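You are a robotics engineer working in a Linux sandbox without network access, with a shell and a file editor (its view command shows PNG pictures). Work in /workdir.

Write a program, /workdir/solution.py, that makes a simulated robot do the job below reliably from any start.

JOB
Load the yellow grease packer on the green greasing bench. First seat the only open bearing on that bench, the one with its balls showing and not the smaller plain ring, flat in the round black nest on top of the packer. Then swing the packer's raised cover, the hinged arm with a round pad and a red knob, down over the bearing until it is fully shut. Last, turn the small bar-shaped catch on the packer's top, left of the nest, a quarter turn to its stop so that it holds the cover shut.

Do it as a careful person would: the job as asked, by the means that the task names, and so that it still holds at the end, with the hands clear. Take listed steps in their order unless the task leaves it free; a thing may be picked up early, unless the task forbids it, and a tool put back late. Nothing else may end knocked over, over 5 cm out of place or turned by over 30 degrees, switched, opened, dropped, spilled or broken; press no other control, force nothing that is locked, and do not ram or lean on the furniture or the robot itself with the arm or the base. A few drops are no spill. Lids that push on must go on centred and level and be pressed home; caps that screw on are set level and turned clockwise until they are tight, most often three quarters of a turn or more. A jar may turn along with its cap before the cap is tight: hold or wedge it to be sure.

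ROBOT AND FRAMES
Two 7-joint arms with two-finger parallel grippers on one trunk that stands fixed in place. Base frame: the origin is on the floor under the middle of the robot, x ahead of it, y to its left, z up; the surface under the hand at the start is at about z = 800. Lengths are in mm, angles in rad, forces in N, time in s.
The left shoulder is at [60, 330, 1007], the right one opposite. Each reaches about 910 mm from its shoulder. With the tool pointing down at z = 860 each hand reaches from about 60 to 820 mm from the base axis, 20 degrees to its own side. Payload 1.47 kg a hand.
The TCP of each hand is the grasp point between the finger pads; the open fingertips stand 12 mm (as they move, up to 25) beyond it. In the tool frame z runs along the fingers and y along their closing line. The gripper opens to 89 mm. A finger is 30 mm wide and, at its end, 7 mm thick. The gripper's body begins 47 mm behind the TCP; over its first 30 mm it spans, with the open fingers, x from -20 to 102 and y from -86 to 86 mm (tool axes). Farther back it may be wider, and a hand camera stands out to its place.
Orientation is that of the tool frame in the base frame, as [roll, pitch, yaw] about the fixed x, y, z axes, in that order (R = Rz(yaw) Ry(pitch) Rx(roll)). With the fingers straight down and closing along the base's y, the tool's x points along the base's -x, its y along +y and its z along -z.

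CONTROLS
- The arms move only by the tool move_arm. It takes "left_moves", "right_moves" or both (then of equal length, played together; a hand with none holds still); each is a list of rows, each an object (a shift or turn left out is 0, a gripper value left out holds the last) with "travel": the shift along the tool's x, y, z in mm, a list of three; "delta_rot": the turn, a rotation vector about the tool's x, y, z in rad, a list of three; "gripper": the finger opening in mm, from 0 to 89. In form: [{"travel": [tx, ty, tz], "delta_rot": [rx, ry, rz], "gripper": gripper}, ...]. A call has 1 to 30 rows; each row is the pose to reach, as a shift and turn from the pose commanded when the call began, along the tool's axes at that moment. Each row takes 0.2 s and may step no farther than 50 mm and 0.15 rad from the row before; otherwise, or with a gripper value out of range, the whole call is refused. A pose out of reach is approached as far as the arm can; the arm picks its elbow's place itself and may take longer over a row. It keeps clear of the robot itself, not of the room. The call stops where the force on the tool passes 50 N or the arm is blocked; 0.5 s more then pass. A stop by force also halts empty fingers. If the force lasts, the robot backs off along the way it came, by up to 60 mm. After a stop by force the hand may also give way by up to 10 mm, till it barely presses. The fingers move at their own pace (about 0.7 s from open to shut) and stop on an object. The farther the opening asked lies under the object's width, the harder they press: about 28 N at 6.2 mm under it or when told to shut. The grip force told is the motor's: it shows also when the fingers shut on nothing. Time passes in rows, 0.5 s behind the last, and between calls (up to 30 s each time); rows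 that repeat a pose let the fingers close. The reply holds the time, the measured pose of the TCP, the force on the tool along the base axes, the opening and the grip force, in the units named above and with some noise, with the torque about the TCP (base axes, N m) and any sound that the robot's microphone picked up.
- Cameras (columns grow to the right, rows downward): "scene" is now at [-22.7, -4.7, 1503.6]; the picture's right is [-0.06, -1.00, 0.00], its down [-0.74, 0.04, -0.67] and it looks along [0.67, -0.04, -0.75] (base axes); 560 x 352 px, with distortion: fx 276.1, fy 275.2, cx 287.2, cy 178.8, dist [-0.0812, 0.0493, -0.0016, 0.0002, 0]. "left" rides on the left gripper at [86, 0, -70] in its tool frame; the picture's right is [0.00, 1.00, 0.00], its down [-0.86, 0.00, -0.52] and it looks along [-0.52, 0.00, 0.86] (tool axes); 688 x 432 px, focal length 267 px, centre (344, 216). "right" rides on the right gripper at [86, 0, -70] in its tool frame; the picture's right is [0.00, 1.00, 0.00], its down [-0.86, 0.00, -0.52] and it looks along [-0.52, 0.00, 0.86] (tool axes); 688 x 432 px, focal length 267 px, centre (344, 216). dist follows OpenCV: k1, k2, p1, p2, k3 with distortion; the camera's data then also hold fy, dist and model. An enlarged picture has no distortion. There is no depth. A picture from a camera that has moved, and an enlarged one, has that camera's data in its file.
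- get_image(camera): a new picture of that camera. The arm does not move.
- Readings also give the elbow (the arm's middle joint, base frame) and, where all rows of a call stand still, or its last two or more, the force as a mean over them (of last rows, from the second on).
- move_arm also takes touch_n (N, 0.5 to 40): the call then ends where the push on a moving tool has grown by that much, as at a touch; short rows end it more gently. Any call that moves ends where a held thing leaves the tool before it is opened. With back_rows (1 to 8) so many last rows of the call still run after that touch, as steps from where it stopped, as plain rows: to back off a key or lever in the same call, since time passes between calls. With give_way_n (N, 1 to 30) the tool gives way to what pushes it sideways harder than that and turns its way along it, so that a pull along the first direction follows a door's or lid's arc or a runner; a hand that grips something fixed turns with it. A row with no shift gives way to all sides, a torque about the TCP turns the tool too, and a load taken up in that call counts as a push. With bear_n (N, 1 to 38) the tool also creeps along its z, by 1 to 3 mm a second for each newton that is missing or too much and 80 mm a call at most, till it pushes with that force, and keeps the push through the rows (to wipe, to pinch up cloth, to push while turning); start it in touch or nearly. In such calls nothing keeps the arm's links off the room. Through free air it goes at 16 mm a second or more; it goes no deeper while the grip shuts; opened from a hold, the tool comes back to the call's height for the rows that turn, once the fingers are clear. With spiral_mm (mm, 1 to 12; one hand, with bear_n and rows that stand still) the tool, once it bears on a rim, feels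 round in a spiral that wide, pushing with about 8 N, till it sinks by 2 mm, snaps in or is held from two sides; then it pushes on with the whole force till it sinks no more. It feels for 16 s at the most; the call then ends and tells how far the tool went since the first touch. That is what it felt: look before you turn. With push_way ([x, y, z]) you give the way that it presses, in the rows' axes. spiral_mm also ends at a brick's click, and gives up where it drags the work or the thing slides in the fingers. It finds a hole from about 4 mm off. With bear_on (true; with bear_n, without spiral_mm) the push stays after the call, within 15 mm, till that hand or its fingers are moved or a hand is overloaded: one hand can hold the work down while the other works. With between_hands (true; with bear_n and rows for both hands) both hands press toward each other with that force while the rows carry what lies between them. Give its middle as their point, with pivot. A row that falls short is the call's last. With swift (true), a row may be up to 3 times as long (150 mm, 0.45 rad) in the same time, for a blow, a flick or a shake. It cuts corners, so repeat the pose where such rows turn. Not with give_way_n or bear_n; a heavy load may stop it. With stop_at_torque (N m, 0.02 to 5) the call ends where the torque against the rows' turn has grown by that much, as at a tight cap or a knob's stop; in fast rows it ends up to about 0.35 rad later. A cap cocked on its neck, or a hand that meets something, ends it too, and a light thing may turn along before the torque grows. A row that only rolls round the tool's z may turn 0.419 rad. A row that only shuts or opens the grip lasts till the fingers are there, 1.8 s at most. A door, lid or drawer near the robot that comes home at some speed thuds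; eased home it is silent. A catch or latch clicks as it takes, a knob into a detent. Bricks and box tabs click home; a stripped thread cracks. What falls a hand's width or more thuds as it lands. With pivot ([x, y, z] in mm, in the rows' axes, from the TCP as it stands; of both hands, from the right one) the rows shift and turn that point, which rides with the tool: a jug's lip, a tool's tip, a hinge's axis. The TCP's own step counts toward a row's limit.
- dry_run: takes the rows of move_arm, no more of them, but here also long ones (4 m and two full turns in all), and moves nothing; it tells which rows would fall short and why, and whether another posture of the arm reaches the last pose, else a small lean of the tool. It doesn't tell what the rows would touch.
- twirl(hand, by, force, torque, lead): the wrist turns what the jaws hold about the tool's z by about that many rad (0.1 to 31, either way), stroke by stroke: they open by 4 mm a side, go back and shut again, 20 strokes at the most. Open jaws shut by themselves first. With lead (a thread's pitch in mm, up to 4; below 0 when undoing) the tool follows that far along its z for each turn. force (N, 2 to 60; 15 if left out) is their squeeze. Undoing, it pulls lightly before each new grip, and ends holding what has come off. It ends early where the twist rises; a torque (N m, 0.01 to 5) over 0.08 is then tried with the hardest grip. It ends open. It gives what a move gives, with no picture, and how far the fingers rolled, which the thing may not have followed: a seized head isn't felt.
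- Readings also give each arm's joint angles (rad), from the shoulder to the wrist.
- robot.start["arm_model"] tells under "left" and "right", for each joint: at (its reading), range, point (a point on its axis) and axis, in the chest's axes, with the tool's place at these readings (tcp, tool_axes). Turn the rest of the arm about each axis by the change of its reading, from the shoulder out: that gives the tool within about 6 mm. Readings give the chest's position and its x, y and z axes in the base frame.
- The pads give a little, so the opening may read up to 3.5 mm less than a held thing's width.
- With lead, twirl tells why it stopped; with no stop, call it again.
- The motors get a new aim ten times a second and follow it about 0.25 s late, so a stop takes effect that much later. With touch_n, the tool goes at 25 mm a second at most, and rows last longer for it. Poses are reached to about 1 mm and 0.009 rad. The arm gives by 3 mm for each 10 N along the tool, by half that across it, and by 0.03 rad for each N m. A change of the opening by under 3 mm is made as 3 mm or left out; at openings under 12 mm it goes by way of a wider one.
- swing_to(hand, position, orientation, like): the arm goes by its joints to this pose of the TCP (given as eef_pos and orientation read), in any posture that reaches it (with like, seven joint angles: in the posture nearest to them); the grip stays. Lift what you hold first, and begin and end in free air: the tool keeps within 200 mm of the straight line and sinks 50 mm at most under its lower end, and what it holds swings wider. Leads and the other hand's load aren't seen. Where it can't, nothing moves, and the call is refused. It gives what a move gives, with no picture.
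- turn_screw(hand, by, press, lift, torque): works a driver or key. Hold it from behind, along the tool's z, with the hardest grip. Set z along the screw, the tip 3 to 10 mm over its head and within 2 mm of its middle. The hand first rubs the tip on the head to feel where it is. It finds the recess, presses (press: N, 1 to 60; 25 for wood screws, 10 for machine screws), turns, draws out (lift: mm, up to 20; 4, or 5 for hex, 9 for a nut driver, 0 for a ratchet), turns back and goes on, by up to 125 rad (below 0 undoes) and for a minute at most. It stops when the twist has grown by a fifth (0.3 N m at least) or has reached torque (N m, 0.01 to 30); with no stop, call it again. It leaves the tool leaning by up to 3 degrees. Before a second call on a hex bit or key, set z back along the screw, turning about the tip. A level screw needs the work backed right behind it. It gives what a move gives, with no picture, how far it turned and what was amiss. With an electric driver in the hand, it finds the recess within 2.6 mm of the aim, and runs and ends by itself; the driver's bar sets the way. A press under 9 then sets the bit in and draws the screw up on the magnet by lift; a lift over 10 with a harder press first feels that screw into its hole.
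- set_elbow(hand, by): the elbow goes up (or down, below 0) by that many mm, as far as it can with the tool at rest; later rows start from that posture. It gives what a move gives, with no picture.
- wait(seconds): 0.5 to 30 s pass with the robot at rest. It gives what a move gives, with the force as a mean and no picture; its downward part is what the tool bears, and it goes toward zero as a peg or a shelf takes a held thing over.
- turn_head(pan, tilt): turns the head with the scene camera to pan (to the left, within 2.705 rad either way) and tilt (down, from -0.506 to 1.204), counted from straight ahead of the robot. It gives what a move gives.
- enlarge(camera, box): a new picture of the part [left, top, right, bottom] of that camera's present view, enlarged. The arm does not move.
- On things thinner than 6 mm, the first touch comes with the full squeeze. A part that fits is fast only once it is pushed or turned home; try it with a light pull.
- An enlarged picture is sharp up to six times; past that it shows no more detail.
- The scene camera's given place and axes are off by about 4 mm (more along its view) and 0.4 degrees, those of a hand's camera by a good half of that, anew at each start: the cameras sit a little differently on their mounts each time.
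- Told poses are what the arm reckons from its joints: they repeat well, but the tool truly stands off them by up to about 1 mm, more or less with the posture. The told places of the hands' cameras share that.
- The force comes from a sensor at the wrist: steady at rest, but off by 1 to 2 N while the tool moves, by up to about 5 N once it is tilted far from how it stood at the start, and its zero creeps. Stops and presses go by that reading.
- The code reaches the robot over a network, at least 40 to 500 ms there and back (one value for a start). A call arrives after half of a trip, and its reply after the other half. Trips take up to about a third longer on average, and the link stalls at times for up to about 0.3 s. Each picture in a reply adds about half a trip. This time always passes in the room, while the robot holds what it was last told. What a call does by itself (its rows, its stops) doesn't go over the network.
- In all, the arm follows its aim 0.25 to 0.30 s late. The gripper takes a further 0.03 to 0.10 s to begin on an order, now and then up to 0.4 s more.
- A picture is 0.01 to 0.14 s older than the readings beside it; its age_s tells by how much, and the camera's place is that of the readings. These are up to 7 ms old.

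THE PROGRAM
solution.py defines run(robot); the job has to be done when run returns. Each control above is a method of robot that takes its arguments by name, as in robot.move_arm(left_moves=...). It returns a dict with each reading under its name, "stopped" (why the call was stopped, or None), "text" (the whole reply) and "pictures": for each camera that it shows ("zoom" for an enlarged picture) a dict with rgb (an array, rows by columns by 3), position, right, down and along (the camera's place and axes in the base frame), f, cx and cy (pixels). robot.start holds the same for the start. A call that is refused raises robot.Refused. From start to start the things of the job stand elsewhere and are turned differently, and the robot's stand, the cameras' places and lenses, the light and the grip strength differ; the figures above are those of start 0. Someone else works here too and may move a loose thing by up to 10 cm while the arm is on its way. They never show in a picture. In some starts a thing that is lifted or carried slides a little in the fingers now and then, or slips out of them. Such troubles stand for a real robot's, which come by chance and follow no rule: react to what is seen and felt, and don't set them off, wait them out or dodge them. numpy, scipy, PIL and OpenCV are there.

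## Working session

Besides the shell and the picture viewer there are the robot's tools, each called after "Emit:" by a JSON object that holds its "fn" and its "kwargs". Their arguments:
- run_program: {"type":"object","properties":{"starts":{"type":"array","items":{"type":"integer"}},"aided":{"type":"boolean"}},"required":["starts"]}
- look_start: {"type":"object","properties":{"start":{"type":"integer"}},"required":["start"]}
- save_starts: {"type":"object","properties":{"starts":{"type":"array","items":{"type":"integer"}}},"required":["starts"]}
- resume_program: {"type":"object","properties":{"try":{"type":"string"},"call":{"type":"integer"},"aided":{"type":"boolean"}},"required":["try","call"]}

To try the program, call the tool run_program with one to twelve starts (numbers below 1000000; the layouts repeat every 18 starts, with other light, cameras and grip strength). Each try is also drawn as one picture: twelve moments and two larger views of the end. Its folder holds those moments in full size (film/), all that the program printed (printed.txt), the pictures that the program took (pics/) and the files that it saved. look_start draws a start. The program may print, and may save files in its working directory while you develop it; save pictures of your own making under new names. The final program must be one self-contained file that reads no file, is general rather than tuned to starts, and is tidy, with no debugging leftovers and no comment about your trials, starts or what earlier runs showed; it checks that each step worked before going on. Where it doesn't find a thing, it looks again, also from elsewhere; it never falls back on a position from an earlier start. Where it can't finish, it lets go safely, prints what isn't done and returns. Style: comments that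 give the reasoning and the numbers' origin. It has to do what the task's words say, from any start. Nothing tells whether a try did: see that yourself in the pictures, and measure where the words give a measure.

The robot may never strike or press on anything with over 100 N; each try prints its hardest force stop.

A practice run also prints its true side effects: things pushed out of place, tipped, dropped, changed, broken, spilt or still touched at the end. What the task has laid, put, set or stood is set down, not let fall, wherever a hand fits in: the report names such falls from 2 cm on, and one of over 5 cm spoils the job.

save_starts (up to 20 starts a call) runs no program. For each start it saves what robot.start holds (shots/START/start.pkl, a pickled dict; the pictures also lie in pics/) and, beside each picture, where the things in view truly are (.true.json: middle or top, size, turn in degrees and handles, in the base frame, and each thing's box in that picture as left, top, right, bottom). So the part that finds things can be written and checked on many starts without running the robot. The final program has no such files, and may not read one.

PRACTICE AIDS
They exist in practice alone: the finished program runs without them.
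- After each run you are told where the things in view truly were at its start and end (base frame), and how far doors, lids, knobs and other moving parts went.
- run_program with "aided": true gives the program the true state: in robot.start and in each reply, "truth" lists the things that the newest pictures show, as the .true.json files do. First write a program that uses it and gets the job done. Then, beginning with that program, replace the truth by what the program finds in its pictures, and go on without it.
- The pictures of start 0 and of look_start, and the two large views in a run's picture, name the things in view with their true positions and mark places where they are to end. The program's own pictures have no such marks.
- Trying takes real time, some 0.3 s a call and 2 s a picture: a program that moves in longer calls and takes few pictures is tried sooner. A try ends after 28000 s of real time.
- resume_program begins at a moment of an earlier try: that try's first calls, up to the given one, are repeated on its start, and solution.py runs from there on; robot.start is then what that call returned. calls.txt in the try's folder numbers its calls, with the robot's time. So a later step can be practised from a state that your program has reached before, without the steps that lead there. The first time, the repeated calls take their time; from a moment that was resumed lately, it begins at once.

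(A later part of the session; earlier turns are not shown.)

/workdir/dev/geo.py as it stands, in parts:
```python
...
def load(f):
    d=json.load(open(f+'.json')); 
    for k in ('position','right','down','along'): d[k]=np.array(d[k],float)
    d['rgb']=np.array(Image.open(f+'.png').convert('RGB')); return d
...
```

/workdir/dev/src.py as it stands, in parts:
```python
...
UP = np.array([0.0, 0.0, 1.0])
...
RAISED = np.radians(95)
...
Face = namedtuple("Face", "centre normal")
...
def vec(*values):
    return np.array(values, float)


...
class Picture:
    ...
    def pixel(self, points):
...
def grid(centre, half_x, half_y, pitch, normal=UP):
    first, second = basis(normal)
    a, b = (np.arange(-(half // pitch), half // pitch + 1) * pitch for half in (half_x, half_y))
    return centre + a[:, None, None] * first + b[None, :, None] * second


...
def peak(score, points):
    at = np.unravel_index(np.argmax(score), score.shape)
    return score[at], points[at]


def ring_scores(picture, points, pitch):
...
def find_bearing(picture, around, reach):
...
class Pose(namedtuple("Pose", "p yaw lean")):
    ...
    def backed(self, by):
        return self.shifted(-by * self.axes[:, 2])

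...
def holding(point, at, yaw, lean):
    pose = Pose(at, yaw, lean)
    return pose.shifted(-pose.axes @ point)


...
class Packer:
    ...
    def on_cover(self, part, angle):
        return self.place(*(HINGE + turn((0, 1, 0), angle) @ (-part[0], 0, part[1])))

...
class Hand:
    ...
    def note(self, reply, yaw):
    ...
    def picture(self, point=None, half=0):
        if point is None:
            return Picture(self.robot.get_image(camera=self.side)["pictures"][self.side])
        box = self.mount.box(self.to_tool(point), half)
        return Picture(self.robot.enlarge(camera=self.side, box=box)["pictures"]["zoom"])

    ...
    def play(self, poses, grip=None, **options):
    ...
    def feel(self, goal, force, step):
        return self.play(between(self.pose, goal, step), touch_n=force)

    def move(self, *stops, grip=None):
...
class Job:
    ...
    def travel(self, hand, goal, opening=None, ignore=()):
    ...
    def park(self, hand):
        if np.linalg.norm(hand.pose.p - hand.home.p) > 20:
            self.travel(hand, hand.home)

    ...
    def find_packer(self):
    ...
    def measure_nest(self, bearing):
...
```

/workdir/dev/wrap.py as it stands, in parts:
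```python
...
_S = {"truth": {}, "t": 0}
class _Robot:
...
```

```bash
cd /workdir && grep -n -i -E "slip|left the|^!" runs/014_start0/printed.txt runs/014_start8/printed.txt | cut -c1-300 | head -30; echo; ls runs/014_start8; sed -n 1,60p runs/014_start8/printed.txt | cut -c1-260
```

```text
runs/014_start0/printed.txt:23:   #19 t29.3 l n18 [489.  -60.5 916.8] [-0.0, 2.94] F [ 0.1 -0.1  0.2] w 50.0 j3,7 -0.246 -2.686  stopped in row 16 (left hand): the held thing left the tool; the commanded pose is now the measured one 
runs/014_start0/printed.txt:24:! advance: the bearing slipped out of the fingers
runs/014_start0/printed.txt:54:! advance: the left arm fell short of its goal
runs/014_start0/printed.txt:57:! set_down: there is no free place to set the bearing down
runs/014_start0/printed.txt:58:! recover: there is no free place to set the bearing down
runs/014_start8/printed.txt:28:! advance: the bearing slipped out of the fingers
runs/014_start8/printed.txt:36:! advance: the bearing is not to be seen in the fingers
runs/014_start8/printed.txt:51:! advance: the bearing slipped out of the fingers
runs/014_start8/printed.txt:54:! search: the open bearing is not to be seen
runs/014_start8/printed.txt:57:! search: the open bearing is not to be seen
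runs/014_start8/printed.txt:60:! search: the open bearing is not to be seen
runs/014_start8/printed.txt:63:! search: the open bearing is not to be seen
runs/014_start8/printed.txt:66:! search: the open bearing is not to be seen
runs/014_start8/printed.txt:69:! search: the open bearing is not to be seen
runs/014_start8/printed.txt:72:! search: the open bearing is not to be seen
runs/014_start8/printed.txt:75:! search: the open bearing is not to be seen
runs/014_start8/printed.txt:78:! search: the open bearing is not to be seen
runs/014_start8/printed.txt:81:! search: the open bearing is not to be seen
runs/014_start8/printed.txt:84:! search: the open bearing is not to be seen

calls.txt
film
film.png
pics
printed.txt
solution.py
> find_packer #None t0
   #1 t2.5 l n9 [ 270.3  420.2 1180. ] [-0.0, -2.24] F [ 0.  -0.1  0. ] w 88.8 j3,7 -0.38 -2.155   
   #2 t5.1 r n9 [ 269.6 -420.1 1180.3] [0.0, 2.24] F [0.3 0.3 0.1] w 88.8 j3,7 -0.428 -2.044   
N find_packer [618. -21. 876.] yaw 0.00 [] err [3. 4. 0.]
> search #4 t6
V #7 bearing [388.5 -19.4 810.4] n [-0.016, -0.002] [0.92] d805 err [10.6  1.6 -5.6] tilt 0
R ring [-240.  265.]
> measure_nest #7 t8
   #8 t13.8 r n15 [568.8 -46.3 995.6] [-0.01, 2.92] F [-0.2 -0.1  0. ] w 76.0 j3,7 -0.511 -2.539   
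   #10 t16.8 r n5 [615.3 -25.3 935.1] [0.0, 2.93] F [ 0.  -0.2  0. ] w 76.0 j3,7 -0.492 -2.587   
N measure_nest [614.  -25.5 877.6] yaw 0.00 [0.8, 1.0] err [-1.  -0.5  1.6]
> advance #11 t17
P seat right yaw -0.15 lean 0.00 [-225.5    6.1   29. ] cpu 0.1
   #12 t19.9 r n9 [388.2 -19.  918.2] [0.0, 2.99] F [-0.2  0.1 -0.1] w 76.0 j3,7 -0.436 -2.225   
V #13 bearing [377.8 -21.8 817.3] n [-0.043, 0.003] [0.86] d188 err [ 0.2 -0.8  1.3] tilt 0
R ring [-240.  265.]
   #14 t21.5 r n2 [378.  -21.5 860.4] [-0.0, 3.0] F [-0.1 -0.1 -0.2] w 76.0 j3,7 -0.415 -2.257   
V #15 bearing [377.9 -21.8 818.1] n [-0.006, -0.004] [0.94] d143 err [-0.1 -0.8  2.1] tilt 0
   #16 t24.1 r n7 [378.1 -22.3 829.4] [-0.0, 3.0] F [-0.2 -0.2  0. ] w 76.0 j3,7 -0.4 -2.29 {'touch_n': 5}  
> pick_up #16 t24
   #17 t25.9 r n3 [378.1 -22.3 829.7] [-0.0, 2.99] F [-0.5  0.   1. ] w 59.2 j3,7 -0.4 -2.281   
   #18 t27.1 r n2 [377.9 -22.5 860.8] [-0.0, 2.99] F [-0.1 -0.2 -2.1] w 59.2 j3,7 -0.4 -2.255   
   #19 t28.8 r n5 [489.5 -59.6 857.6] [-0.01, 2.93] F [ 0.   0.2 -2.1] w 59.2 j3,7 -0.531 -2.51   
   #20 t30.2 r n3 [489.3 -61.1 922.3] [-0.01, 2.92] F [-0.1 -0.1 -1.8] w 59.2 j3,7 -0.538 -2.45   
   #21 t32.6 r n8 [614.3 -26.  923.4] [-0.0, 2.93] F [-0.2  0.  -2.1] w 59.2 j3,7 -0.485 -2.595   
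V #22 bearing [613.8 -26.9 911. ] n [-0.013, -0.01] [0.85] d120 err [-0.1 -0.8  1. ] tilt 1
X V0 0 OK   lean -0.02 -T-T slid 1.7 F[ 1.1 -0.5 -1.3] [0.9 0.  8.1] 59.2
! advance: the bearing slipped out of the fingers
> recover #31 t47
> search #33 t50
R ring [-237.5  270. ]
> advance #37 t56
P seat right yaw -0.15 lean 0.00 [  7.2   3.  102.9] cpu 0.4
R ring [105.5  81.8]
> pick_up #42 t66
! advance: the bearing is not to be seen in the fingers
> recover #49 t80
> set_down #49 t80
> search #56 t94
R ring [-237.5  270. ]
> advance #60 t99
P seat right yaw -0.15 lean 0.00 [-219.5    3.1   29. ] cpu 0.1
R ring [-237.5  270. ]
> pick_up #65 t108
X V0 0 OK   lean -0.02 -T-T slid 1.7 F[ 3.2 -0.6 -2. ] [ 1.3 -0.7  7.9] 59.2
X V1 0 OK   lean -0.04 -T-- slid 2.8 F[ 3.4 -1.3 -1. ] [ 0.9 -0.2  8.4] 59.2
X V2 0 OK   lean -0.04 -T- slid 4.6 F[-1.  -3.   6.7] [ 1.1 -0.1  8.2] 59.2
X V3 0 OK   lean -0.05 -T-T slid 2.8 F[ 7.3 -0.8 -1.4] [ 0.5 -0.6  8.2] 58.9
X V0 1 OK   lean -0.05 -T-T slid 1.5 F[ 2.1 -2.6 -1. ] [2.  0.7 8.1] 58.9
X V1 1 OK   lean -0.06 -T-- slid 3.7 F[ 3.2 -0.6 -1.1] [0.7 0.1 7.9] 58.9
! advance: the bearing slipped out of the fingers
> recover #123 t204
> search #125 t207
! search: the open bearing is not to be seen
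> recover #145 t225
> search #145 t225
! search: the open bearing is not to be seen
> recover #163 t240
> search #163 t240
! search: the open bearing is not to be seen
```

```bash
cd /workdir && grep -n -A30 "> shut_cover" runs/013_start15/printed.txt | cut -c1-260; cat runs/013_start15/calls.txt | tail -22 | cut -c1-200
```

```text
39:> shut_cover #32 t46
40-   #33 t52.1 l n24 [ 286.   363.  1146.9] [-0.0, -2.38] F [ 0.1 -0.4  0. ] w 76.4 j3,7 -0.407 -1.997   
41-   #34 t53.6 l n4 [ 270.8  419.9 1180.7] [0.0, -2.25] F [0.  0.1 0.2] w 76.4 j3,7 -0.438 -2.011   
42-   #35 t59.1 r n19 [ 731.2   22.4 1114.4] [1.05, -3.12] F [ 1.1  0.3 -0.4] w 45.2 j3,7 -0.192 -1.911   
43-   #36 t62.8 r n14 [ 791.9   23.4 1080. ] [1.05, 3.13] F [ 1.3 -0.5 -0.8] w 45.2 j3,7 -0.161 -1.983 {'touch_n': 5}  
44-   #37 t64.8 r n3 [ 791.4   25.3 1080.1] [1.05, 3.13] F [ 1.1  0.2 -0.7] w 45.2 j3,7 -0.161 -1.981   
45-   #38 t66.5 r n3 [ 791.4   25.4 1079.1] [1.05, 3.13] F [ 0.9 -0.5 -0.7] w 23.9 j3,7 -0.162 -1.977   
46-   #39 t71.1 r n20 [597.5  25.1 933.7] [1.07, 3.13] F [ 4.2  2.6 11.3] w 23.7 j3,7 -0.358 -0.922   {'heard': 'thud'}
47-! shut_cover: the right arm fell short of its goal
48-Not done: shutting the cover, checking the cover, turning the catch (the right arm fell short of its goal).
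49-END t 71.1
18 27.4 s move_arm
19 28.8 s move_arm
20 30.1 s move_arm
21 32.5 s move_arm
22 32.6 s enlarge
23 33.8 s move_arm
24 34.8 s move_arm
25 36.3 s move_arm
26 38.4 s move_arm
27 41.4 s move_arm
28 43.6 s move_arm
29 43.7 s enlarge
30 45.3 s move_arm
31 46.3 s move_arm
32 46.5 s enlarge
33 52.1 s move_arm
34 53.6 s move_arm
35 59.1 s move_arm
36 62.8 s move_arm
37 64.8 s move_arm
38 66.5 s move_arm
39 71.1 s move_arm
```

View /workdir/runs/013_start15/film.png

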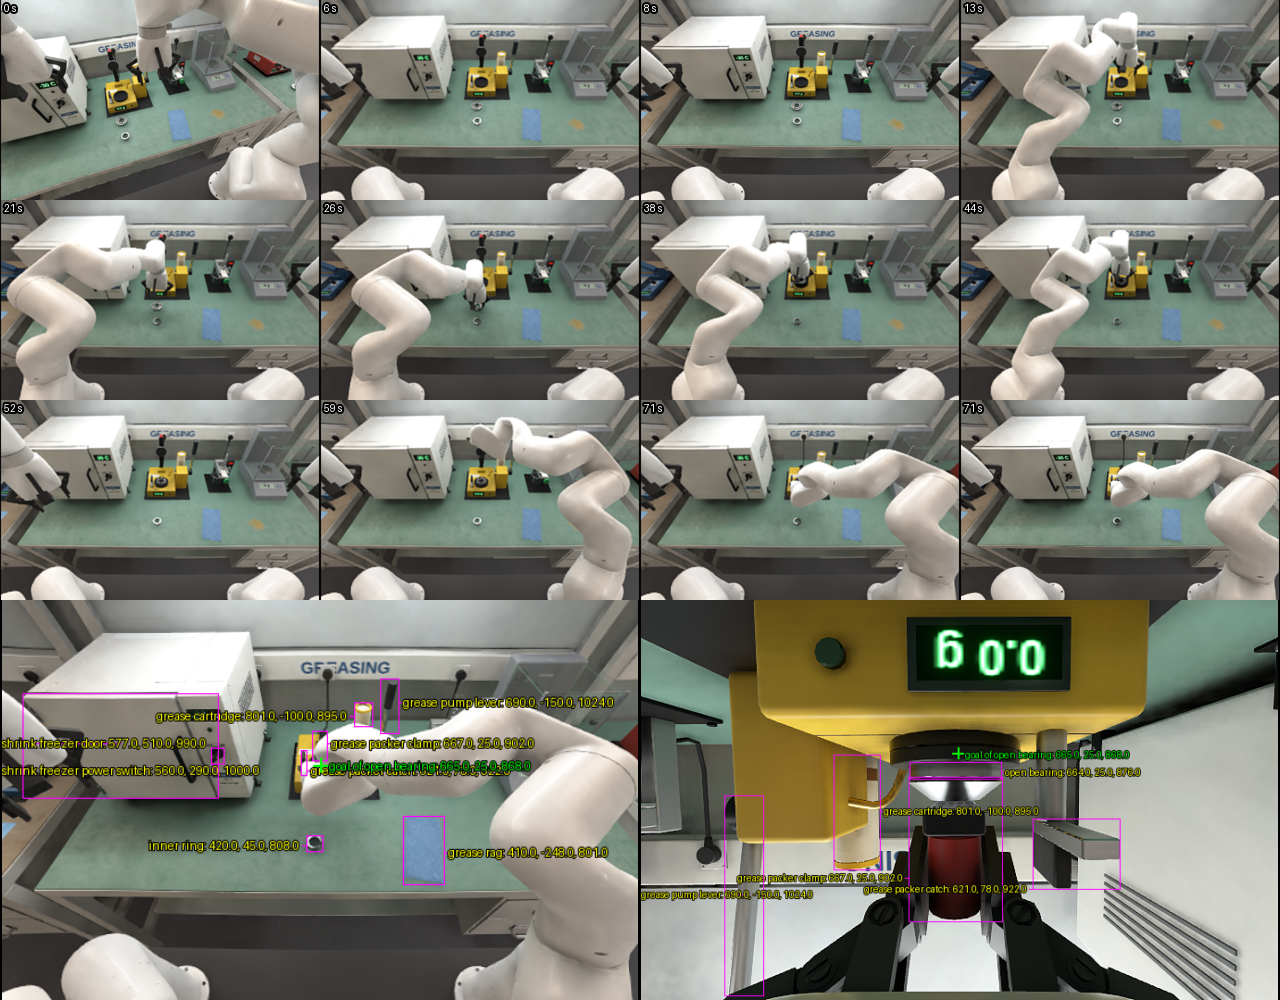

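```bash
cd /workdir && ls runs/013_start15/film runs/013_start15/pics; sed -n 1,70p runs/014_start0/printed.txt | cut -c1-220
```

```text
runs/013_start15/film:
00_0s.png
01_6s.png
02_8s.png
03_13s.png
04_21s.png
05_26s.png
06_38s.png
07_44s.png
08_52s.png
09_59s.png
10_71s.png
11_71s.png

runs/013_start15/pics:
000_left.json
000_left.png
000_right.json
000_right.png
000_scene.json
000_scene.png
005_scene.json
005_scene.png
007_scene.json
007_scene.png
008_zoom.json
008_zoom.png
011_left.json
011_left.png
013_zoom.json
013_zoom.png
016_left.json
016_left.png
018_zoom.json
018_zoom.png
027_zoom.json
027_zoom.png
036_zoom.json
036_zoom.png
039_zoom.json
039_zoom.png
> find_packer #None t0
   #1 t2.7 l n10 [ 270.1  420.3 1179.6] [0.0, -2.24] F [ 0.3 -0.6 -0.1] w 88.8 j3,7 -0.38 -2.149   
   #2 t5.2 r n9 [ 269.6 -419.8 1179.4] [-0.0, 2.24] F [-0.1 -0.2  0. ] w 88.8 j3,7 -0.407 -2.103   
N find_packer [606. -21. 876.] yaw -0.19 [] err [-9.  4.  0.]
> search #4 t6
V #7 bearing [271.3   0.4 806.7] n [0.002, 0.003] [0.97] d755 err [ 1.3  2.4 -9.3] tilt 0
R ring [-240.1   22. ]
> measure_nest #7 t8
   #8 t12.8 l n17 [556.3 -46.1 995.6] [0.0, 2.92] F [0.4 0.  0.1] w 75.8 j3,7 -0.209 -2.775   
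   #10 t15.0 l n5 [614.  -24.  934.6] [0.0, 2.93] F [0.3 0.  0.2] w 75.8 j3,7 -0.236 -2.861   
N measure_nest [612.5 -24.1 874.9] yaw 0.57 [0.89, 1.0] err [-2.5  0.9 -1.1]
> advance #11 t15
P seat left yaw -0.14 lean 0.00 [-341.    27.9   29. ] cpu 0.2
   #12 t19.3 l n16 [270.8   1.1 919.3] [0.0, 3.0] F [ 0.   0.  -0.2] w 75.8 j3,7 -0.08 -2.265   
V #13 bearing [267.9  -1.4 814.8] n [-0.022, 0.006] [0.91] d194 err [-1.9  0.6 -1.2] tilt 0
R ring [-245.4   28.1]
   #14 t20.7 l n2 [268.   -1.7 858.1] [0.0, 3.0] F [-0.1  0.1  0.3] w 75.8 j3,7 -0.072 -2.265   
V #15 bearing [268.2  -1.3 815.3] n [-0.002, 0.003] [0.92] d143 err [-1.8  0.7 -0.7] tilt 0
   #16 t22.9 l n6 [268.1  -1.  829. ] [0.0, 3.0] F [-0.2 -0.2  0.2] w 75.8 j3,7 -0.068 -2.272 {'touch_n': 5}  
> pick_up #16 t23
   #17 t24.4 l n3 [268.1  -0.8 829. ] [0.0, 3.0] F [0.3 0.  0.1] w 59.9 j3,7 -0.07 -2.272   
   #18 t25.4 l n2 [268.   -0.5 860.9] [0.0, 3.0] F [ 0.   0.  -1.8] w 59.9 j3,7 -0.063 -2.267   
   #19 t29.3 l n18 [489.  -60.5 916.8] [-0.0, 2.94] F [ 0.1 -0.1  0.2] w 50.0 j3,7 -0.246 -2.686  stopped in row 16 (left hand): the held thing left the tool; the commanded pose is now the measured one 
! advance: the bearing slipped out of the fingers
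> recover #19 t29
   #20 t30.8 l n3 [488.6 -60.2 916.9] [-0.0, 2.94] F [-0.2 -0.1  0.2] w 75.8 j3,7 -0.246 -2.684   
   #21 t31.9 l n2 [489.3 -60.1 966.9] [-0.0, 2.94] F [-0.2  0.  -0.3] w 75.8 j3,7 -0.237 -2.672   
> search #21 t32
   #22 t36.1 l n17 [ 269.3  419.1 1180.9] [0.0, -2.24] F [ 0.4  0.2 -0.5] w 75.8 j3,7 -0.394 -2.11   
V #25 bearing [493.6 -76.5 803.7] n [-0.004, -0.005] [0.91] d872 err [  4.6   2.5 -12.3] tilt 180
R ring [-244.7   28.9]
> advance #25 t37
P seat left yaw -0.14 lean 0.00 [-119.4  -51.2   29. ] cpu 0.2
   #26 t42.8 l n18 [494.7 -76.5 918.9] [0.0, 3.0] F [-0.1  0.3 -0.3] w 75.8 j3,7 -0.236 -2.599   
V #27 bearing [487.1 -78.2 814.9] n [-0.021, 0.007] [0.86] d192 err [-1.8  0.7 -1.1] tilt 180
R ring [-244.7   28.9]
   #28 t44.2 l n2 [487.3 -78.3 858.8] [0.0, 3.0] F [-0.2 -0.1  0.3] w 75.8 j3,7 -0.208 -2.594   
V #29 bearing [487.3 -77.6 814.8] n [-0.022, 0.006] [0.89] d143 err [-1.5  1.4 -1.2] tilt 180
   #30 t46.3 l n6 [487.7 -77.3 828.8] [0.0, 3.0] F [ 0.  -0.2  0.2] w 75.8 j3,7 -0.188 -2.613 {'touch_n': 5}  
> pick_up #30 t46
   #31 t48.0 l n3 [487.4 -77.5 828.8] [0.0, 3.0] F [ 0.1 -0.6  0.9] w 60.7 j3,7 -0.188 -2.613   
   #32 t49.3 l n2 [487.3 -76.7 860.4] [-0.0, 3.0] F [ 0.2  0.  -2.2] w 60.7 j3,7 -0.223 -2.609   
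   #33 t50.4 l n1 [488.4 -60.4 860.3] [-0.02, 2.94] F [-0.5  0.2 -1.8] w 60.7 j3,7 -0.211 -2.691   
   #34 t51.6 l n3 [487.9 -60.7 923.9] [-0.02, 2.93] F [-0.1  0.1 -2.1] w 60.7 j3,7 -0.199 -2.683   
   #35 t53.9 l n8 [613.2 -25.6 922.7] [-0.02, 2.93] F [-0.2  0.3 -2.1] w 60.7 j3,7 -0.22 -2.862   
V #36 bearing [613.8 -24.4 908.7] n [0.008, -0.002] [0.89] d122 err [-1.2  0.6 -1.3] tilt 179
X V0 0 OK   lean -0.01 -T-T slid 1.1 F[ 1.1  0.  -2.1] [1.  0.2 8.7] 60.7
X V1 0 OK   lean -0.05 -T-- slid 2.1 F[ 2.3  1.2 -0.9] [ 0.2 -0.5  9.1] 60.7
X V2 0 MISS lean -0.09 -TT slid 5.6 F[0.8 0.4 0.7] [-0.3 -0.2 10.2] 58.8
X V3 0 MISS lean -0.18 -T-T slid 2.4 F[ 6.9 -1.8  0. ] [ 1.2 -0.2  9.9] 58.8
X V0 1 MISS lean -0.21 -TTT slid 2.9 F[-0.2  0.2 -1.9] [-3.3  2.2 17.3] 58.8
X V1 1 OK   lean -0.18 -T-T slid 1.7 F[ 2.  -2.4 -1. ] [ 1.9  0.6 10. ] 58.8
X V2 1 OK   lean -0.21 -TT slid 0.6 F[ 2.  -0.4 -1.7] [0.4 0.4 7.8] 58.8
! advance: the left arm fell short of its goal
> recover #90 t136
> set_down #90 t136
! set_down: there is no free place to set the bearing down
! recover: there is no free place to set the bearing down
Not done: seating the bearing, shutting the cover, checking the cover, turning the catch (there is no free place to set the bearing down).
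END t 136.2
```

```bash
cd /workdir && ls runs/014_start8/pics | grep png | head -40 | tr '\n' ' '; sed -n 28,60p runs/014_start8/calls.txt | tr '\n' ';'
```

```text
000_left.png 000_right.png 000_scene.png 005_scene.png 007_scene.png 008_zoom.png 011_right.png 013_zoom.png 016_right.png 018_zoom.png 027_zoom.png 035_zoom.png 044_scene.png 045_zoom.png 048_right.png 050_zoom.png 060_zoom.png 062_zoom.png 074_scene.png 075_zoom.png 077_right.png 080_zoom.png 088_zoom.png 097_zoom.png 107_zoom.png 115_zoom.png 124_zoom.png 134_zoom.png 143_zoom.png 157_scene.png 158_zoom.png 159_zoom.png 160_zoom.png 161_zoom.png 163_scene.png 164_zoom.png 165_zoom.png 166_zoom.png 167_zoom.png 169_scene.png 28 43.9 s move_arm;29 44.1 s enlarge;30 45.8 s move_arm;31 47.1 s move_arm;32 48.7 s move_arm;33 49.9 s move_arm;34 54.3 s move_arm;35 55.5 s turn_head;36 55.8 s get_image;37 56.2 s enlarge;38 61.5 s move_arm;39 61.7 s get_image;40 63.6 s move_arm;41 63.9 s enlarge;42 66.2 s move_arm;43 68.0 s move_arm;44 69.2 s move_arm;45 74.8 s move_arm;46 76.0 s move_arm;47 77.3 s move_arm;48 79.7 s move_arm;49 79.9 s enlarge;50 80.7 s enlarge;51 85.9 s move_arm;52 88.8 s move_arm;53 90.4 s move_arm;54 91.8 s move_arm;55 93.2 s move_arm;56 94.3 s move_arm;57 97.9 s move_arm;58 99.2 s turn_head;59 99.4 s get_image;60 99.8 s enlarge;
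```

```bash
cd /workdir && P=runs/014_start8/pics; python3 dev/mont.py /tmp/m.png 3 $P/045_zoom.png $P/048_right.png $P/050_zoom.png $P/060_zoom.png $P/062_zoom.png $P/157_scene.png && cat dev/mont.py dev/geo.py
```

```text
import sys, numpy as np
from PIL import Image, ImageDraw
out=sys.argv[1]; cols=int(sys.argv[2]); fs=sys.argv[3:]
ims=[Image.open(f).convert('RGB') for f in fs]
W=max(i.width for i in ims); H=max(i.height for i in ims)
rows=(len(ims)+cols-1)//cols
M=Image.new('RGB',(W*cols,H*rows))
for k,(i,f) in enumerate(zip(ims,fs)):
    ImageDraw.Draw(i).text((4,4),'/'.join(f.split('/')[-3::2]),fill=(255,0,255))
    M.paste(i,(W*(k%cols),H*(k//cols)))
M.save(out)
import json, numpy as np, cv2
from PIL import Image
def load(f):
    d=json.load(open(f+'.json')); 
    for k in ('position','right','down','along'): d[k]=np.array(d[k],float)
    d['rgb']=np.array(Image.open(f+'.png').convert('RGB')); return d
def ray(p,u,v):
    x=(u-p['cx'])/p['f']; y=(v-p['cy'])/p.get('fy',p['f'])
    if 'dist' in p:
        K=np.array([[p['f'],0,p['cx']],[0,p['fy'],p['cy']],[0,0,1.]])
        x,y=cv2.undistortPoints(np.array([[[u,v]]],float),K,np.array(p['dist'],float))[0,0]
    d=p['along']+x*p['right']+y*p['down']; return d/np.linalg.norm(d)
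def onz(p,u,v,z,ax=2):
    d=ray(p,u,v); return p['position']+d*(z-p['position'][ax])/d[ax]
def tri(*obs):
    A=np.zeros((3,3)); b=np.zeros(3)
    for p,u,v in obs:
        d=ray(p,u,v); M=np.eye(3)-np.outer(d,d); A+=M; b+=M@p['position']
    X=np.linalg.solve(A,b)
    return X.round(1),[round(float(np.linalg.norm(np.cross(X-p['position'],ray(p,u,v)))),1) for p,u,v in obs]
def proj(p,X):
    X=np.asarray(X,float)-p['position']; z=X@p['along']; x=X@p['right']/z; y=X@p['down']/z
    if 'dist' in p:
        k1,k2,p1,p2,k3=p['dist']; r=x*x+y*y; g=1+k1*r+k2*r*r+k3*r**3
        x,y=x*g+2*p1*x*y+p2*(r+2*x*x), y*g+p1*(r+2*y*y)+2*p2*x*y
    return np.stack([p['cx']+p['f']*x,p['cy']+p.get('fy',p['f'])*y],-1)
```

View /tmp/m.png

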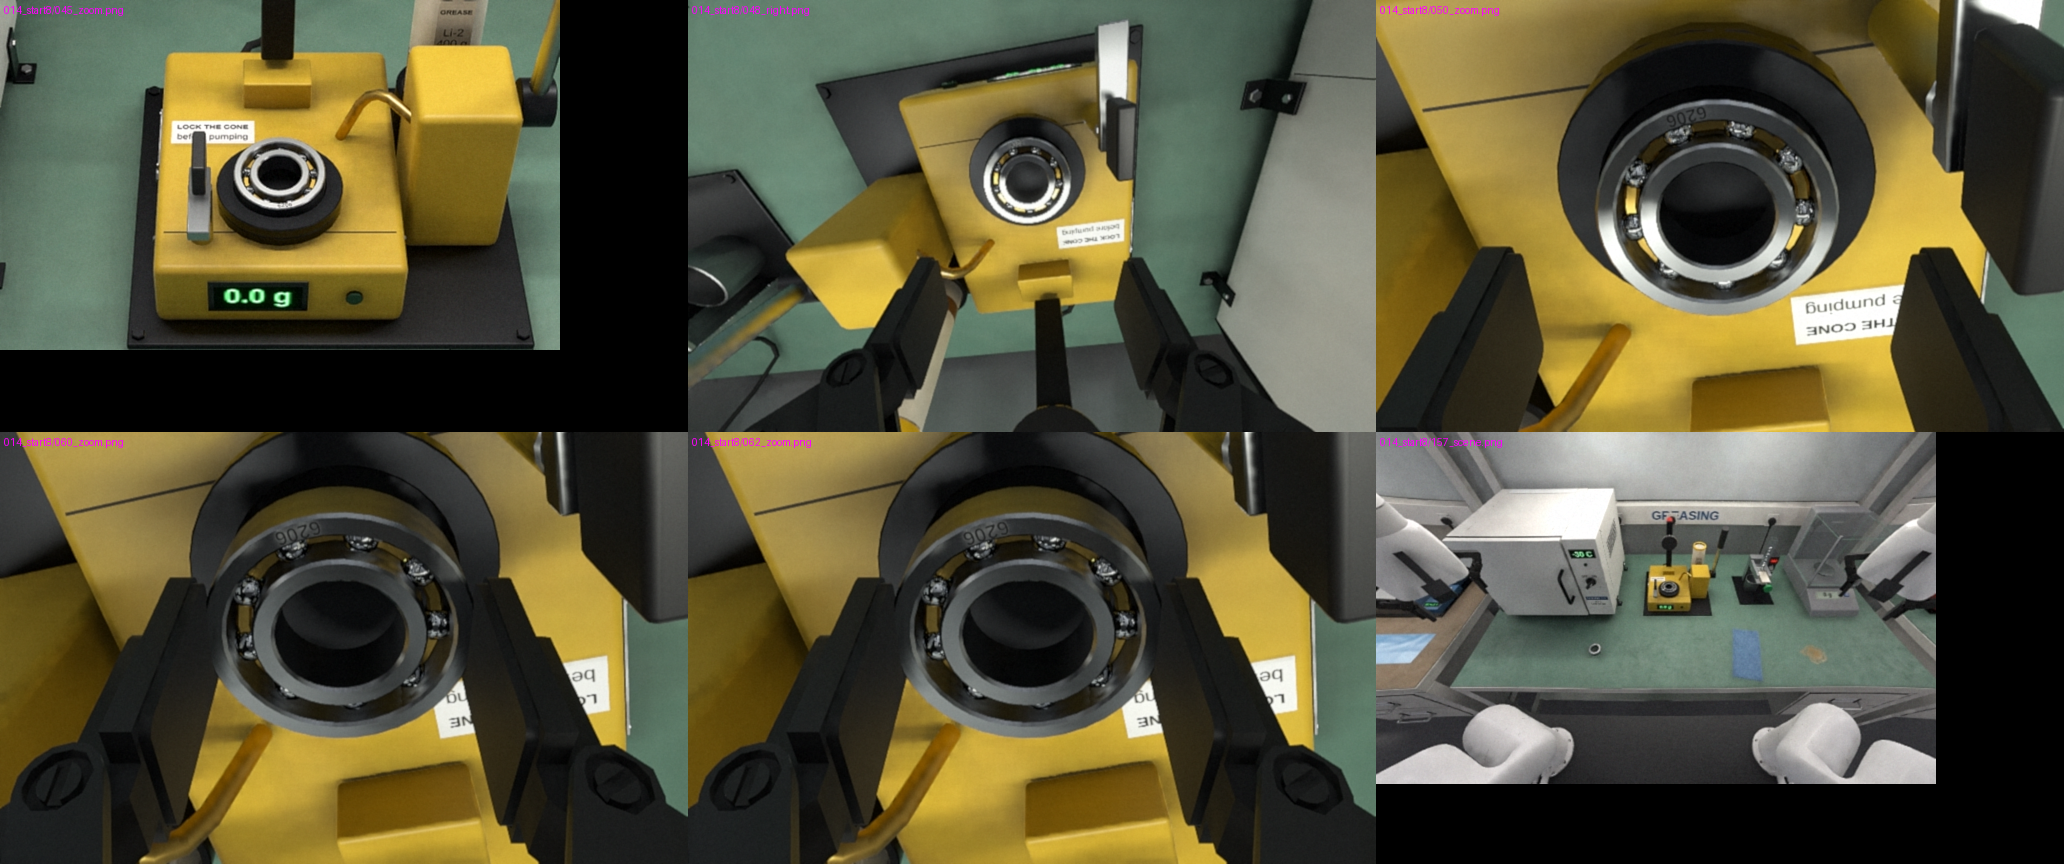

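```bash
cd /workdir && cat > /tmp/t.py <<'E'
import sys; sys.path.insert(0,'/workdir/dev'); import geo
exec(open('/workdir/dev/src.py').read())
np.set_printoptions(suppress=True, precision=2, linewidth=200)
_fc=fit_circles
def fit_circles(*a,**k):
    r=_fc(*a,**k); print('   fit',r[0].centre,r[0].normal,round(r[1],2)); return r
for n in ('060','062'):
    p=Picture(geo.load(f'runs/014_start8/pics/{n}_zoom'))
    print(n,find_bearing(p,Face(vec(614,-26,910),UP),15))
p=Picture(geo.load('runs/014_start8/pics/157_scene'))
top=grid(vec(634,-25,884),140,140,2.5)
s=np.minimum(*ring_scores(p,top,2.5))
for _ in range(4):
    v,pl=peak(s,top); print(v,pl); s[np.linalg.norm(top-pl,axis=2)<31]=-1
for n in (158,159,160,161):
    p=Picture(geo.load(f'runs/014_start8/pics/{n}_zoom')); print(n,p.pixel(vec(615,-25,884)))
E
python3 /tmp/t.py; cat runs/014_start8/pics/060_zoom.true.json 2>/dev/null | head -c 600
```

```text
   fit [614.64 -26.99 907.49] [0.02 0.01 1.  ] 0.84
060 Face(centre=array([614.64, -26.99, 907.49]), normal=array([0.02, 0.01, 1.  ]))
   fit [614.7  -27.01 907.54] [0.01 0.   1.  ] 0.83
062 Face(centre=array([614.7 , -27.01, 907.54]), normal=array([0.01, 0.  , 1.  ]))
0.4286955 [629. -25. 884.]
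0.24541269 [514.  -72.5 884. ]
0.23631473 [731.5  37.5 884. ]
0.20622742 [554. -80. 884.]
158 [280.63 190.4 ]
159 [ 724.69 -189.94]
160 [-284.26  227.71]
161 [-117.    227.26]
```

```bash
cd /workdir && cat > /tmp/t.py <<'E'
import sys; sys.path.insert(0,'/workdir/dev'); import geo
exec(open('/workdir/dev/src.py').read())
np.set_printoptions(suppress=True, precision=2, linewidth=200)
_fc=fit_circles
def fit_circles(*a,**k):
    r=_fc(*a,**k); print('   fit',a[1].centre,a[1].normal,'->',r[0].centre,r[0].normal,round(r[1],2)); return r
p=Picture(geo.load('runs/014_start8/pics/158_zoom'))
print(find_bearing(p,Face(vec(629,-25,884),UP),20))
p=Picture(geo.load('runs/014_start8/pics/050_zoom'))
f=find_bearing(p,Face(vec(621,-22,891),UP),20); print(f)
p=Picture(geo.load('runs/014_start8/pics/060_zoom'))
for dz in (-6,-3,3,6): print(find_bearing(p,Face(vec(614,-26,907.5+dz),f.normal),15))
E
python3 /tmp/t.py
```

```text
   fit [623.  -21.4 884. ] [0. 0. 1.] -> [619.63 -21.77 888.57] [ 0.   -0.01  1.  ] 0.53
   fit [625.38 -21.4  884.34] [-0.14 -0.14  0.98] -> [611.39 -20.9  898.2 ] [-0.12 -0.08  0.99] 0.57
   fit [623.  -21.4 884. ] [ 0.   -0.2   0.98] -> [620.21 -21.79 888.  ] [ 0.   -0.01  1.  ] 0.53
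   fit [625.35 -22.59 884.51] [-0.14  0.14  0.98] -> [607.65 -21.95 901.76] [-0.11  0.07  0.99] 0.59
None
   fit [615.  -25.6 891. ] [0. 0. 1.] -> [613.56 -25.41 890.69] [-0.15  0.03  0.99] 0.89
Face(centre=array([613.56, -25.41, 890.69]), normal=array([-0.15,  0.03,  0.99]))
   fit [616.36 -28.4  901.93] [-0.15  0.03  0.99] -> [614.68 -27.   907.43] [0.02 0.01 1.  ] 0.84
Face(centre=array([614.68, -27.  , 907.43]), normal=array([0.02, 0.01, 1.  ]))
   fit [613.99 -27.2  904.53] [-0.15  0.03  0.99] -> [611.08 -24.87 909.48] [-0.04  0.09  1.  ] 0.56
   fit [614.03 -28.38 904.34] [-0.15 -0.17  0.97] -> [614.66 -27.   907.45] [0.02 0.01 1.  ] 0.84
   fit [615.2  -26.02 904.35] [-0.01  0.17  0.99] -> [614.67 -27.   907.45] [0.02 0.01 1.  ] 0.84
   fit [615.2  -28.39 904.41] [-0.01 -0.11  0.99] -> [614.69 -27.01 907.43] [0.02 0.01 1.  ] 0.84
Face(centre=array([614.66, -27.  , 907.45]), normal=array([0.02, 0.01, 1.  ]))
   fit [609.26 -26.   909.77] [-0.15  0.03  0.99] -> [608.64 -25.76 911.21] [-0.06  0.02  1.  ] 0.58
   fit [612.85 -26.   909.6 ] [0.05 0.03 1.  ] -> [614.65 -27.01 907.47] [0.02 0.   1.  ] 0.84
   fit [611.66 -28.39 909.53] [-0.01 -0.11  0.99] -> [614.66 -27.01 907.48] [0.02 0.   1.  ] 0.84
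   fit [610.46 -24.82 909.58] [-0.01  0.17  0.99] -> [611.06 -24.92 909.42] [-0.04  0.09  1.  ] 0.58
Face(centre=array([614.65, -27.01, 907.47]), normal=array([0.02, 0.  , 1.  ]))
   fit [606.88 -26.   912.4 ] [-0.15  0.03  0.99] -> [606.56 -26.22 914.45] [-0.02 -0.02  1.  ] 0.58
   fit [610.48 -26.   912.23] [0.05 0.03 1.  ] -> [614.72 -27.02 907.38] [0.01 0.01 1.  ] 0.84
   fit [609.29 -27.19 912.3 ] [-0.01 -0.11  0.99] -> [607.05 -26.98 914.12] [-0.01 -0.06  1.  ] 0.56
   fit [609.29 -23.63 912.03] [-0.01  0.17  0.99] -> [608.93 -23.37 913.18] [0.03 0.1  0.99] 0.56
Face(centre=array([614.72, -27.02, 907.38]), normal=array([0.01, 0.01, 1.  ]))
```

View /workdir/runs/014_start8/pics/158_zoom.png

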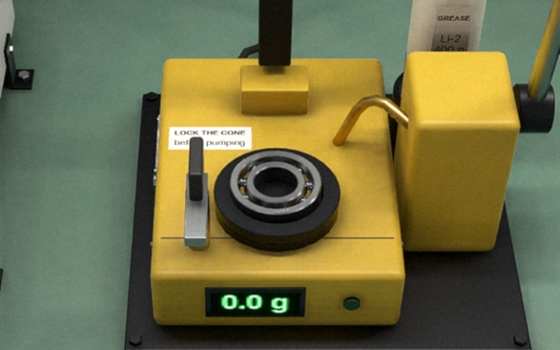

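```bash
cd /workdir && python3 - <<'E'
import json,glob
for f in glob.glob('shots/15/pics/*scene*.true.json'):
    for t in json.load(open(f))['things']:
        if 'packer' in t['name']: print(t)
E
cat > dev/exp_cover.py <<'E'

def _angle(job):
    t = _S["truth"]["grease packer clamp"]; d = np.array(t["centre"]) - np.array(_S["truth"]["grease packer nest"]["top"]) - (113, 0, 30)
    return np.degrees(np.arctan2(d[2], -d[0])) - 2.0, t.get("tilt")
def run(robot):
    robot = _Robot(robot); job = Job(robot); job.find_packer(); job.measure_nest(Face(vec(400, -100, 816), UP))
    packer = job.packer; hand = job.right; job.park(job.left)
    for pad, r, lean, grip in ((15, 178, 1.05, 19), (20, 176, 1.05, 19), (15, 178, 1.05, 21.5), (15, 178, 0.9, 10)):
        at = lambda a: holding((0, 0, pad), packer.on_cover((r, 2), a), packer.yaw, lean)
        print("X", pad, r, lean, grip)
        _S["quiet"] = True
        job.travel(hand, at(RAISED).backed(70), 45)
        hand.feel(at(RAISED), 5, 5); hand.grip(grip)
        last = RAISED
        for a in (1.1, 0.6, 0.3, 0.6, 1.1, RAISED - 0.02):
            hand.play([at(b) for b in np.linspace(last, a, 7)[1:]]); last = a
            off = hand.pose.p - at(a).p
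            hand.picture()
            print(f"  cmd {np.degrees(a):.1f}", "true", _angle(job), "off", off, "F", hand.force, hand.opening, hand.joints.round(2).tolist())
        hand.grip(45); hand.move(hand.pose.backed(70))
E
cat dev/src.py dev/wrap.py dev/exp_cover.py > solution.py
```

```text
{'name': 'grease packer nest', 'top': [665.0, 25.0, 868.0], 'size': [63.0, 63.0], 'yaw': -90.0}
{'name': 'grease packer clamp', 'centre': [791.0, 25.0, 1009.0], 'handles': [[822.0, 25.0, 1078.0]], 'moves': 'turns', 'axis': [0.0, 1.0, 0.0], 'pivot': [778.0, 25.0, 898.0], 'now': 95.0, 'shut_open': [0.0, 95.0], 'box': [187, 86, 209, 145]}
{'name': 'grease packer catch', 'centre': [621.0, 78.0, 922.0], 'handles': [[630.0, 78.0, 931.0]], 'moves': 'turns', 'axis': [0.0, 0.0, -1.0], 'pivot': [630.0, 78.0, 910.0], 'now': 90.0, 'shut_open': [0.0, 90.0], 'box': [188, 160, 197, 182]}
```

Emit:
{"fn": "run_program", "kwargs": {"starts": [15], "aided": true}}

```text
start 15: the program crashed; ended at 48 s after 27 calls; force stops 0; side effects: none; picture: runs/015_start15/film.png
truly, at the start (base frame, mm): open bearing middle [525.0, 50.0, 808.0], turned 164.0 degrees; grease packer nest top [665.0, 25.0, 868.0], turned -90.0 degrees; grease packer clamp middle [791.0, 25.0, 1009.0], turned to 95.0 degrees (shut 0.0, open 95.0); grease packer catch middle [621.0, 78.0, 922.0], turned to 90.0 degrees (shut 0.0, open 90.0); shrink freezer power switch middle [560.0, 290.0, 1000.0], turned to 90.0 degrees (shut 0.0, open 90.0); grease pump lever middle [690.0, -150.0, 1024.0], turned to -0.0 degrees (shut 0.0, open 50.0); grease rag middle [410.0, -248.0, 801.0], its own corners [[320.0, -182.0, 801.0], [321.0, -183.0, 803.0], [516.0, -222.0, 802.0], [516.0, -219.0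, 801.0]], 53% lying open; inner ring middle [420.0, 45.0, 808.0], turned 78.0 degrees; inner ring middle [525.0, 50.0, 808.0], turned to 0.0 degrees (shut 0.0, open 360.0); steel ball middle [720.0, -350.0, 1028.0], turned 90.0 degrees
truly, at the end (base frame, mm): open bearing middle [525.0, 50.0, 808.0], turned 164.0 degrees; grease packer nest top [665.0, 25.0, 868.0], turned -90.0 degrees; grease packer clamp middle [788.0, 25.0, 1009.0], turned to 93.6 degrees (shut 0.0, open 95.0); grease packer catch middle [621.0, 78.0, 922.0], turned to 90.0 degrees (shut 0.0, open 90.0); grease pump lever middle [690.0, -150.0, 1024.0], turned to -0.0 degrees (shut 0.0, open 50.0); grease cartridge middle [801.0, -100.0, 895.0], turned -90.0 degrees; shrink freezer power switch middle [560.0, 290.0, 1000.0], turned to 90.0 degrees (shut 0.0, open 90.0); inner ring middle [525.0, 50.0, 808.0], turned to 0.0 degrees (shut 0.0, open 360.0); shrink freezer door middle [577.0, 510.0, 990.0], turned to 0.0 degrees (shut 0.0, open 115.0); steel ball middle [720.0, -350.0, 945.0], turned 90.0 degrees; steel ball middle [720.0, -350.0, 931.0], turned 90.0 degrees; ball dispenser plunger middle [679.0, -350.0, 918.0], slid to -0.0 (shut 0.0, open 23.0); inner ring middle [420.0, 45.0, 808.0], turned 78.0 degrees
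truly, parts that move: grease packer clamp turns from 0 (shut) to 95 (open) degrees: 95 at the start, 13.3 to 95 on the way, 93.6 at the end; grease packer catch turns from 0 (shut) to 90 (open) degrees: 90 at the start, 90 to 90 on the way, 90 at the end; shrink freezer power switch turns from 0 (shut) to 90 (open) degrees: 90 at the start, 90 to 90 on the way, 90 at the end; grease pump lever turns from 0 (shut) to 50 (open) degrees: -0 at the start, -0 to -0 on the way, -0 at the end; inner ring turns from 0 (shut) to 360 (open) degrees: 0 at the start, 0 to 0 on the way, 0 at the end; shrink freezer door turns from 0 (shut) to 115 (open) degrees: 0 at the start, 0 to 0 on the way, 0 at the end; ball dispenser plunger slides from 0 (shut) to 23 (open) mm: -0 at the start, -0 to -0 on the way, -0 at the end; inner ring turns from 0 (shut) to 360 (open) degrees: 0 at the start, 0 to 0 on the way, 0 at the end
> find_packer #None t0
   #1 t2.3 l n8 [ 269.   420.2 1179.7] [0.0, -2.24] F [-0.1  0.4 -0.1] w 88.8 j3,7 -0.461 -1.93   
   #2 t4.9 r n10 [ 269.7 -420.2 1180.3] [-0.0, 2.24] F [-0.6  0.2 -0.1] w 88.8 j3,7 -0.403 -2.107   
N find_packer [666.  15. 876.] yaw 0.10 [] err [  1. -10.   0.]
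> measure_nest #4 t6
   #5 t10.9 l n17 [616.9 -11.5 997.4] [0.0, 2.92] F [ 0.3 -0.1  0.6] w 76.0 j3,7 -0.686 -3.005   
   #7 t12.9 l n5 [666.8  24.1 934.2] [-0.0, 2.92] F [0.3 0.5 0.2] w 76.0 j3,7 -0.546 -3.063   
N measure_nest [665.6  23.5 875.9] yaw 0.10 [0.9, 1.0] err [ 0.6 -1.5 -0.1]
   #9 t18.8 l n24 [ 285.4  363.7 1145.9] [0.0, -2.39] F [0.1 0.2 0.5] w 76.0 j3,7 -0.435 -1.937   
   #10 t20.2 l n4 [ 269.5  419.4 1180.2] [0.0, -2.24] F [ 0.1 -0.2 -0.1] w 76.0 j3,7 -0.456 -1.946   
X 15 178 1.05 19
  cmd 63.0 true (np.float64(59.59475356652923), None) off [-1.1  1.9 -1.1] F [ 2.7  4.6 -0.3] 23.9 [0.85, 0.38, -0.31, 1.66, -1.16, 0.45, -1.61]
  cmd 34.4 true (np.float64(29.40516366592503), None) off [ 2.4  1.8 -1.7] F [ 9.1 10.3 -0.7] 23.9 [0.96, 0.28, -0.34, 1.9, -1.45, 0.48, -1.27]
  cmd 17.2 true (np.float64(13.030430523433274), None) off [1.3 1.8 3.8] F [13.6 13.8 -0.6] 23.9 [0.99, 0.29, -0.33, 1.98, -1.61, 0.51, -1.06]
  cmd 34.4 true (np.float64(27.553683632307447), None) off [-6.5  1.9 -2. ] F [ 0.1  9.7 -0.6] 23.9 [0.95, 0.26, -0.31, 1.92, -1.42, 0.49, -1.3]
  cmd 63.0 true (np.float64(60.28918598474691), None) off [-2.3  1.7  6.6] F [-3.   9.5  3.3] 23.9 [0.87, 0.37, -0.33, 1.66, -1.16, 0.45, -1.62]
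  cmd 93.9 true (np.float64(93.14788482413631), None) off [1.1 1.6 4.3] F [ 1.3 13.4  5.3] 23.9 [0.65, 0.65, -0.21, 1.24, -0.87, 0.45, -1.96]
Traceback (most recent call last):
  File "solution.py", line 921, in run
    hand.grip(45); hand.move(hand.pose.backed(70))
                   ~~~~~~~~~^^^^^^^^^^^^^^^^^^^^^^
  File "solution.py", line 449, in move
    if self.play(poses, grip):
       ~~~~~~~~~^^^^^^^^^^^^^
  File "solution.py", line 436, in play
    raise Mishap(f"the {self.side} arm fell short of its goal")
<run_path>.Mishap: the right arm fell short of its goal
```

```bash
cd /workdir && python3 - <<'E'
import pickle,numpy as np
s=pickle.load(open('shots/15/start.pkl','rb'))
print(np.array(s['arm_model']['right']['range']).round(2).tolist())
E
tail -5 runs/015_start15/calls.txt; grep -h -o "j3,7.*" runs/015_start15/printed.txt | tail -2; grep -l "dry_run" runs/*/solution.py; grep -h -i -E "fall short|falls short|lean of" runs/0*/printed.txt | cut -c1-400 | head
```

```text
[[-3.05, 3.05], [-2.02, 2.06], [-3.05, 3.05], [-0.05, 3.16], [-3.05, 3.05], [-1.66, 3.11], [-3.05, 3.05]]
23 41.4 s get_image
24 43.4 s move_arm
25 43.5 s get_image
26 46.2 s move_arm
27 47.6 s move_arm
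j3,7 -0.435 -1.937   
j3,7 -0.456 -1.946   
runs/004_start0/solution.py
{'stopped': None, 'text': 'right hand would fall short: row 1 (row 1: the arm is stretched; short by 99.0 mm and 0.0 rad; no clear posture reaches the last pose from here)', 'right hand would fall short': 'row 1 (row 1: the arm is stretched; short by 99.0 mm and 0.0 rad; no clear posture reaches the last pose from here)', 'pictures': {}}
```

```bash
cd /workdir && cat > dev/resume.py <<'E'

import pickle as _pickle
def _resume(robot, no, nest, yaw, seater=None):
    now = robot.start; start = _pickle.load(open(f"/workdir/shots/{no}/start.pkl", "rb"))
    robot = _Robot(robot); robot.start = start
    job = Job(robot); job.packer = Packer(nest, yaw); job.nest = np.array(nest, float)
    rep = robot.wait(seconds=0.5)
    for h in job.hands: h.note(rep, 0.0)
    job.seater = getattr(job, seater) if seater else None
    return job
E
cat > dev/exp_cover.py <<'E'

def run(robot):
    job = _resume(robot, 15, (665.6, 23.5, 875.9), 0.0017, "left"); hand = job.right; robot = job.robot
    print(hand.pose)
    goal = hand.pose.backed(70)
    print(robot.dry_run(right_moves=[{"travel": [0, 0, -35]}, {"travel": [0, 0, -70]}])["text"])
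    rep = robot.move_arm(right_moves=[{"travel": [0, 0, -35]}, {"travel": [0, 0, -70]}]); hand.note(rep, 0)
    print(rep["text"][:1500])
    print(hand.pose.p - goal.p, hand.joints)
    for _ in range(2):
        hand.note(robot.wait(seconds=0.5), 0); print(hand.pose.p - goal.p, hand.joints.tolist())
E
cat dev/src.py dev/wrap.py dev/resume.py dev/exp_cover.py > solution.py
```

```text
(no output)
```

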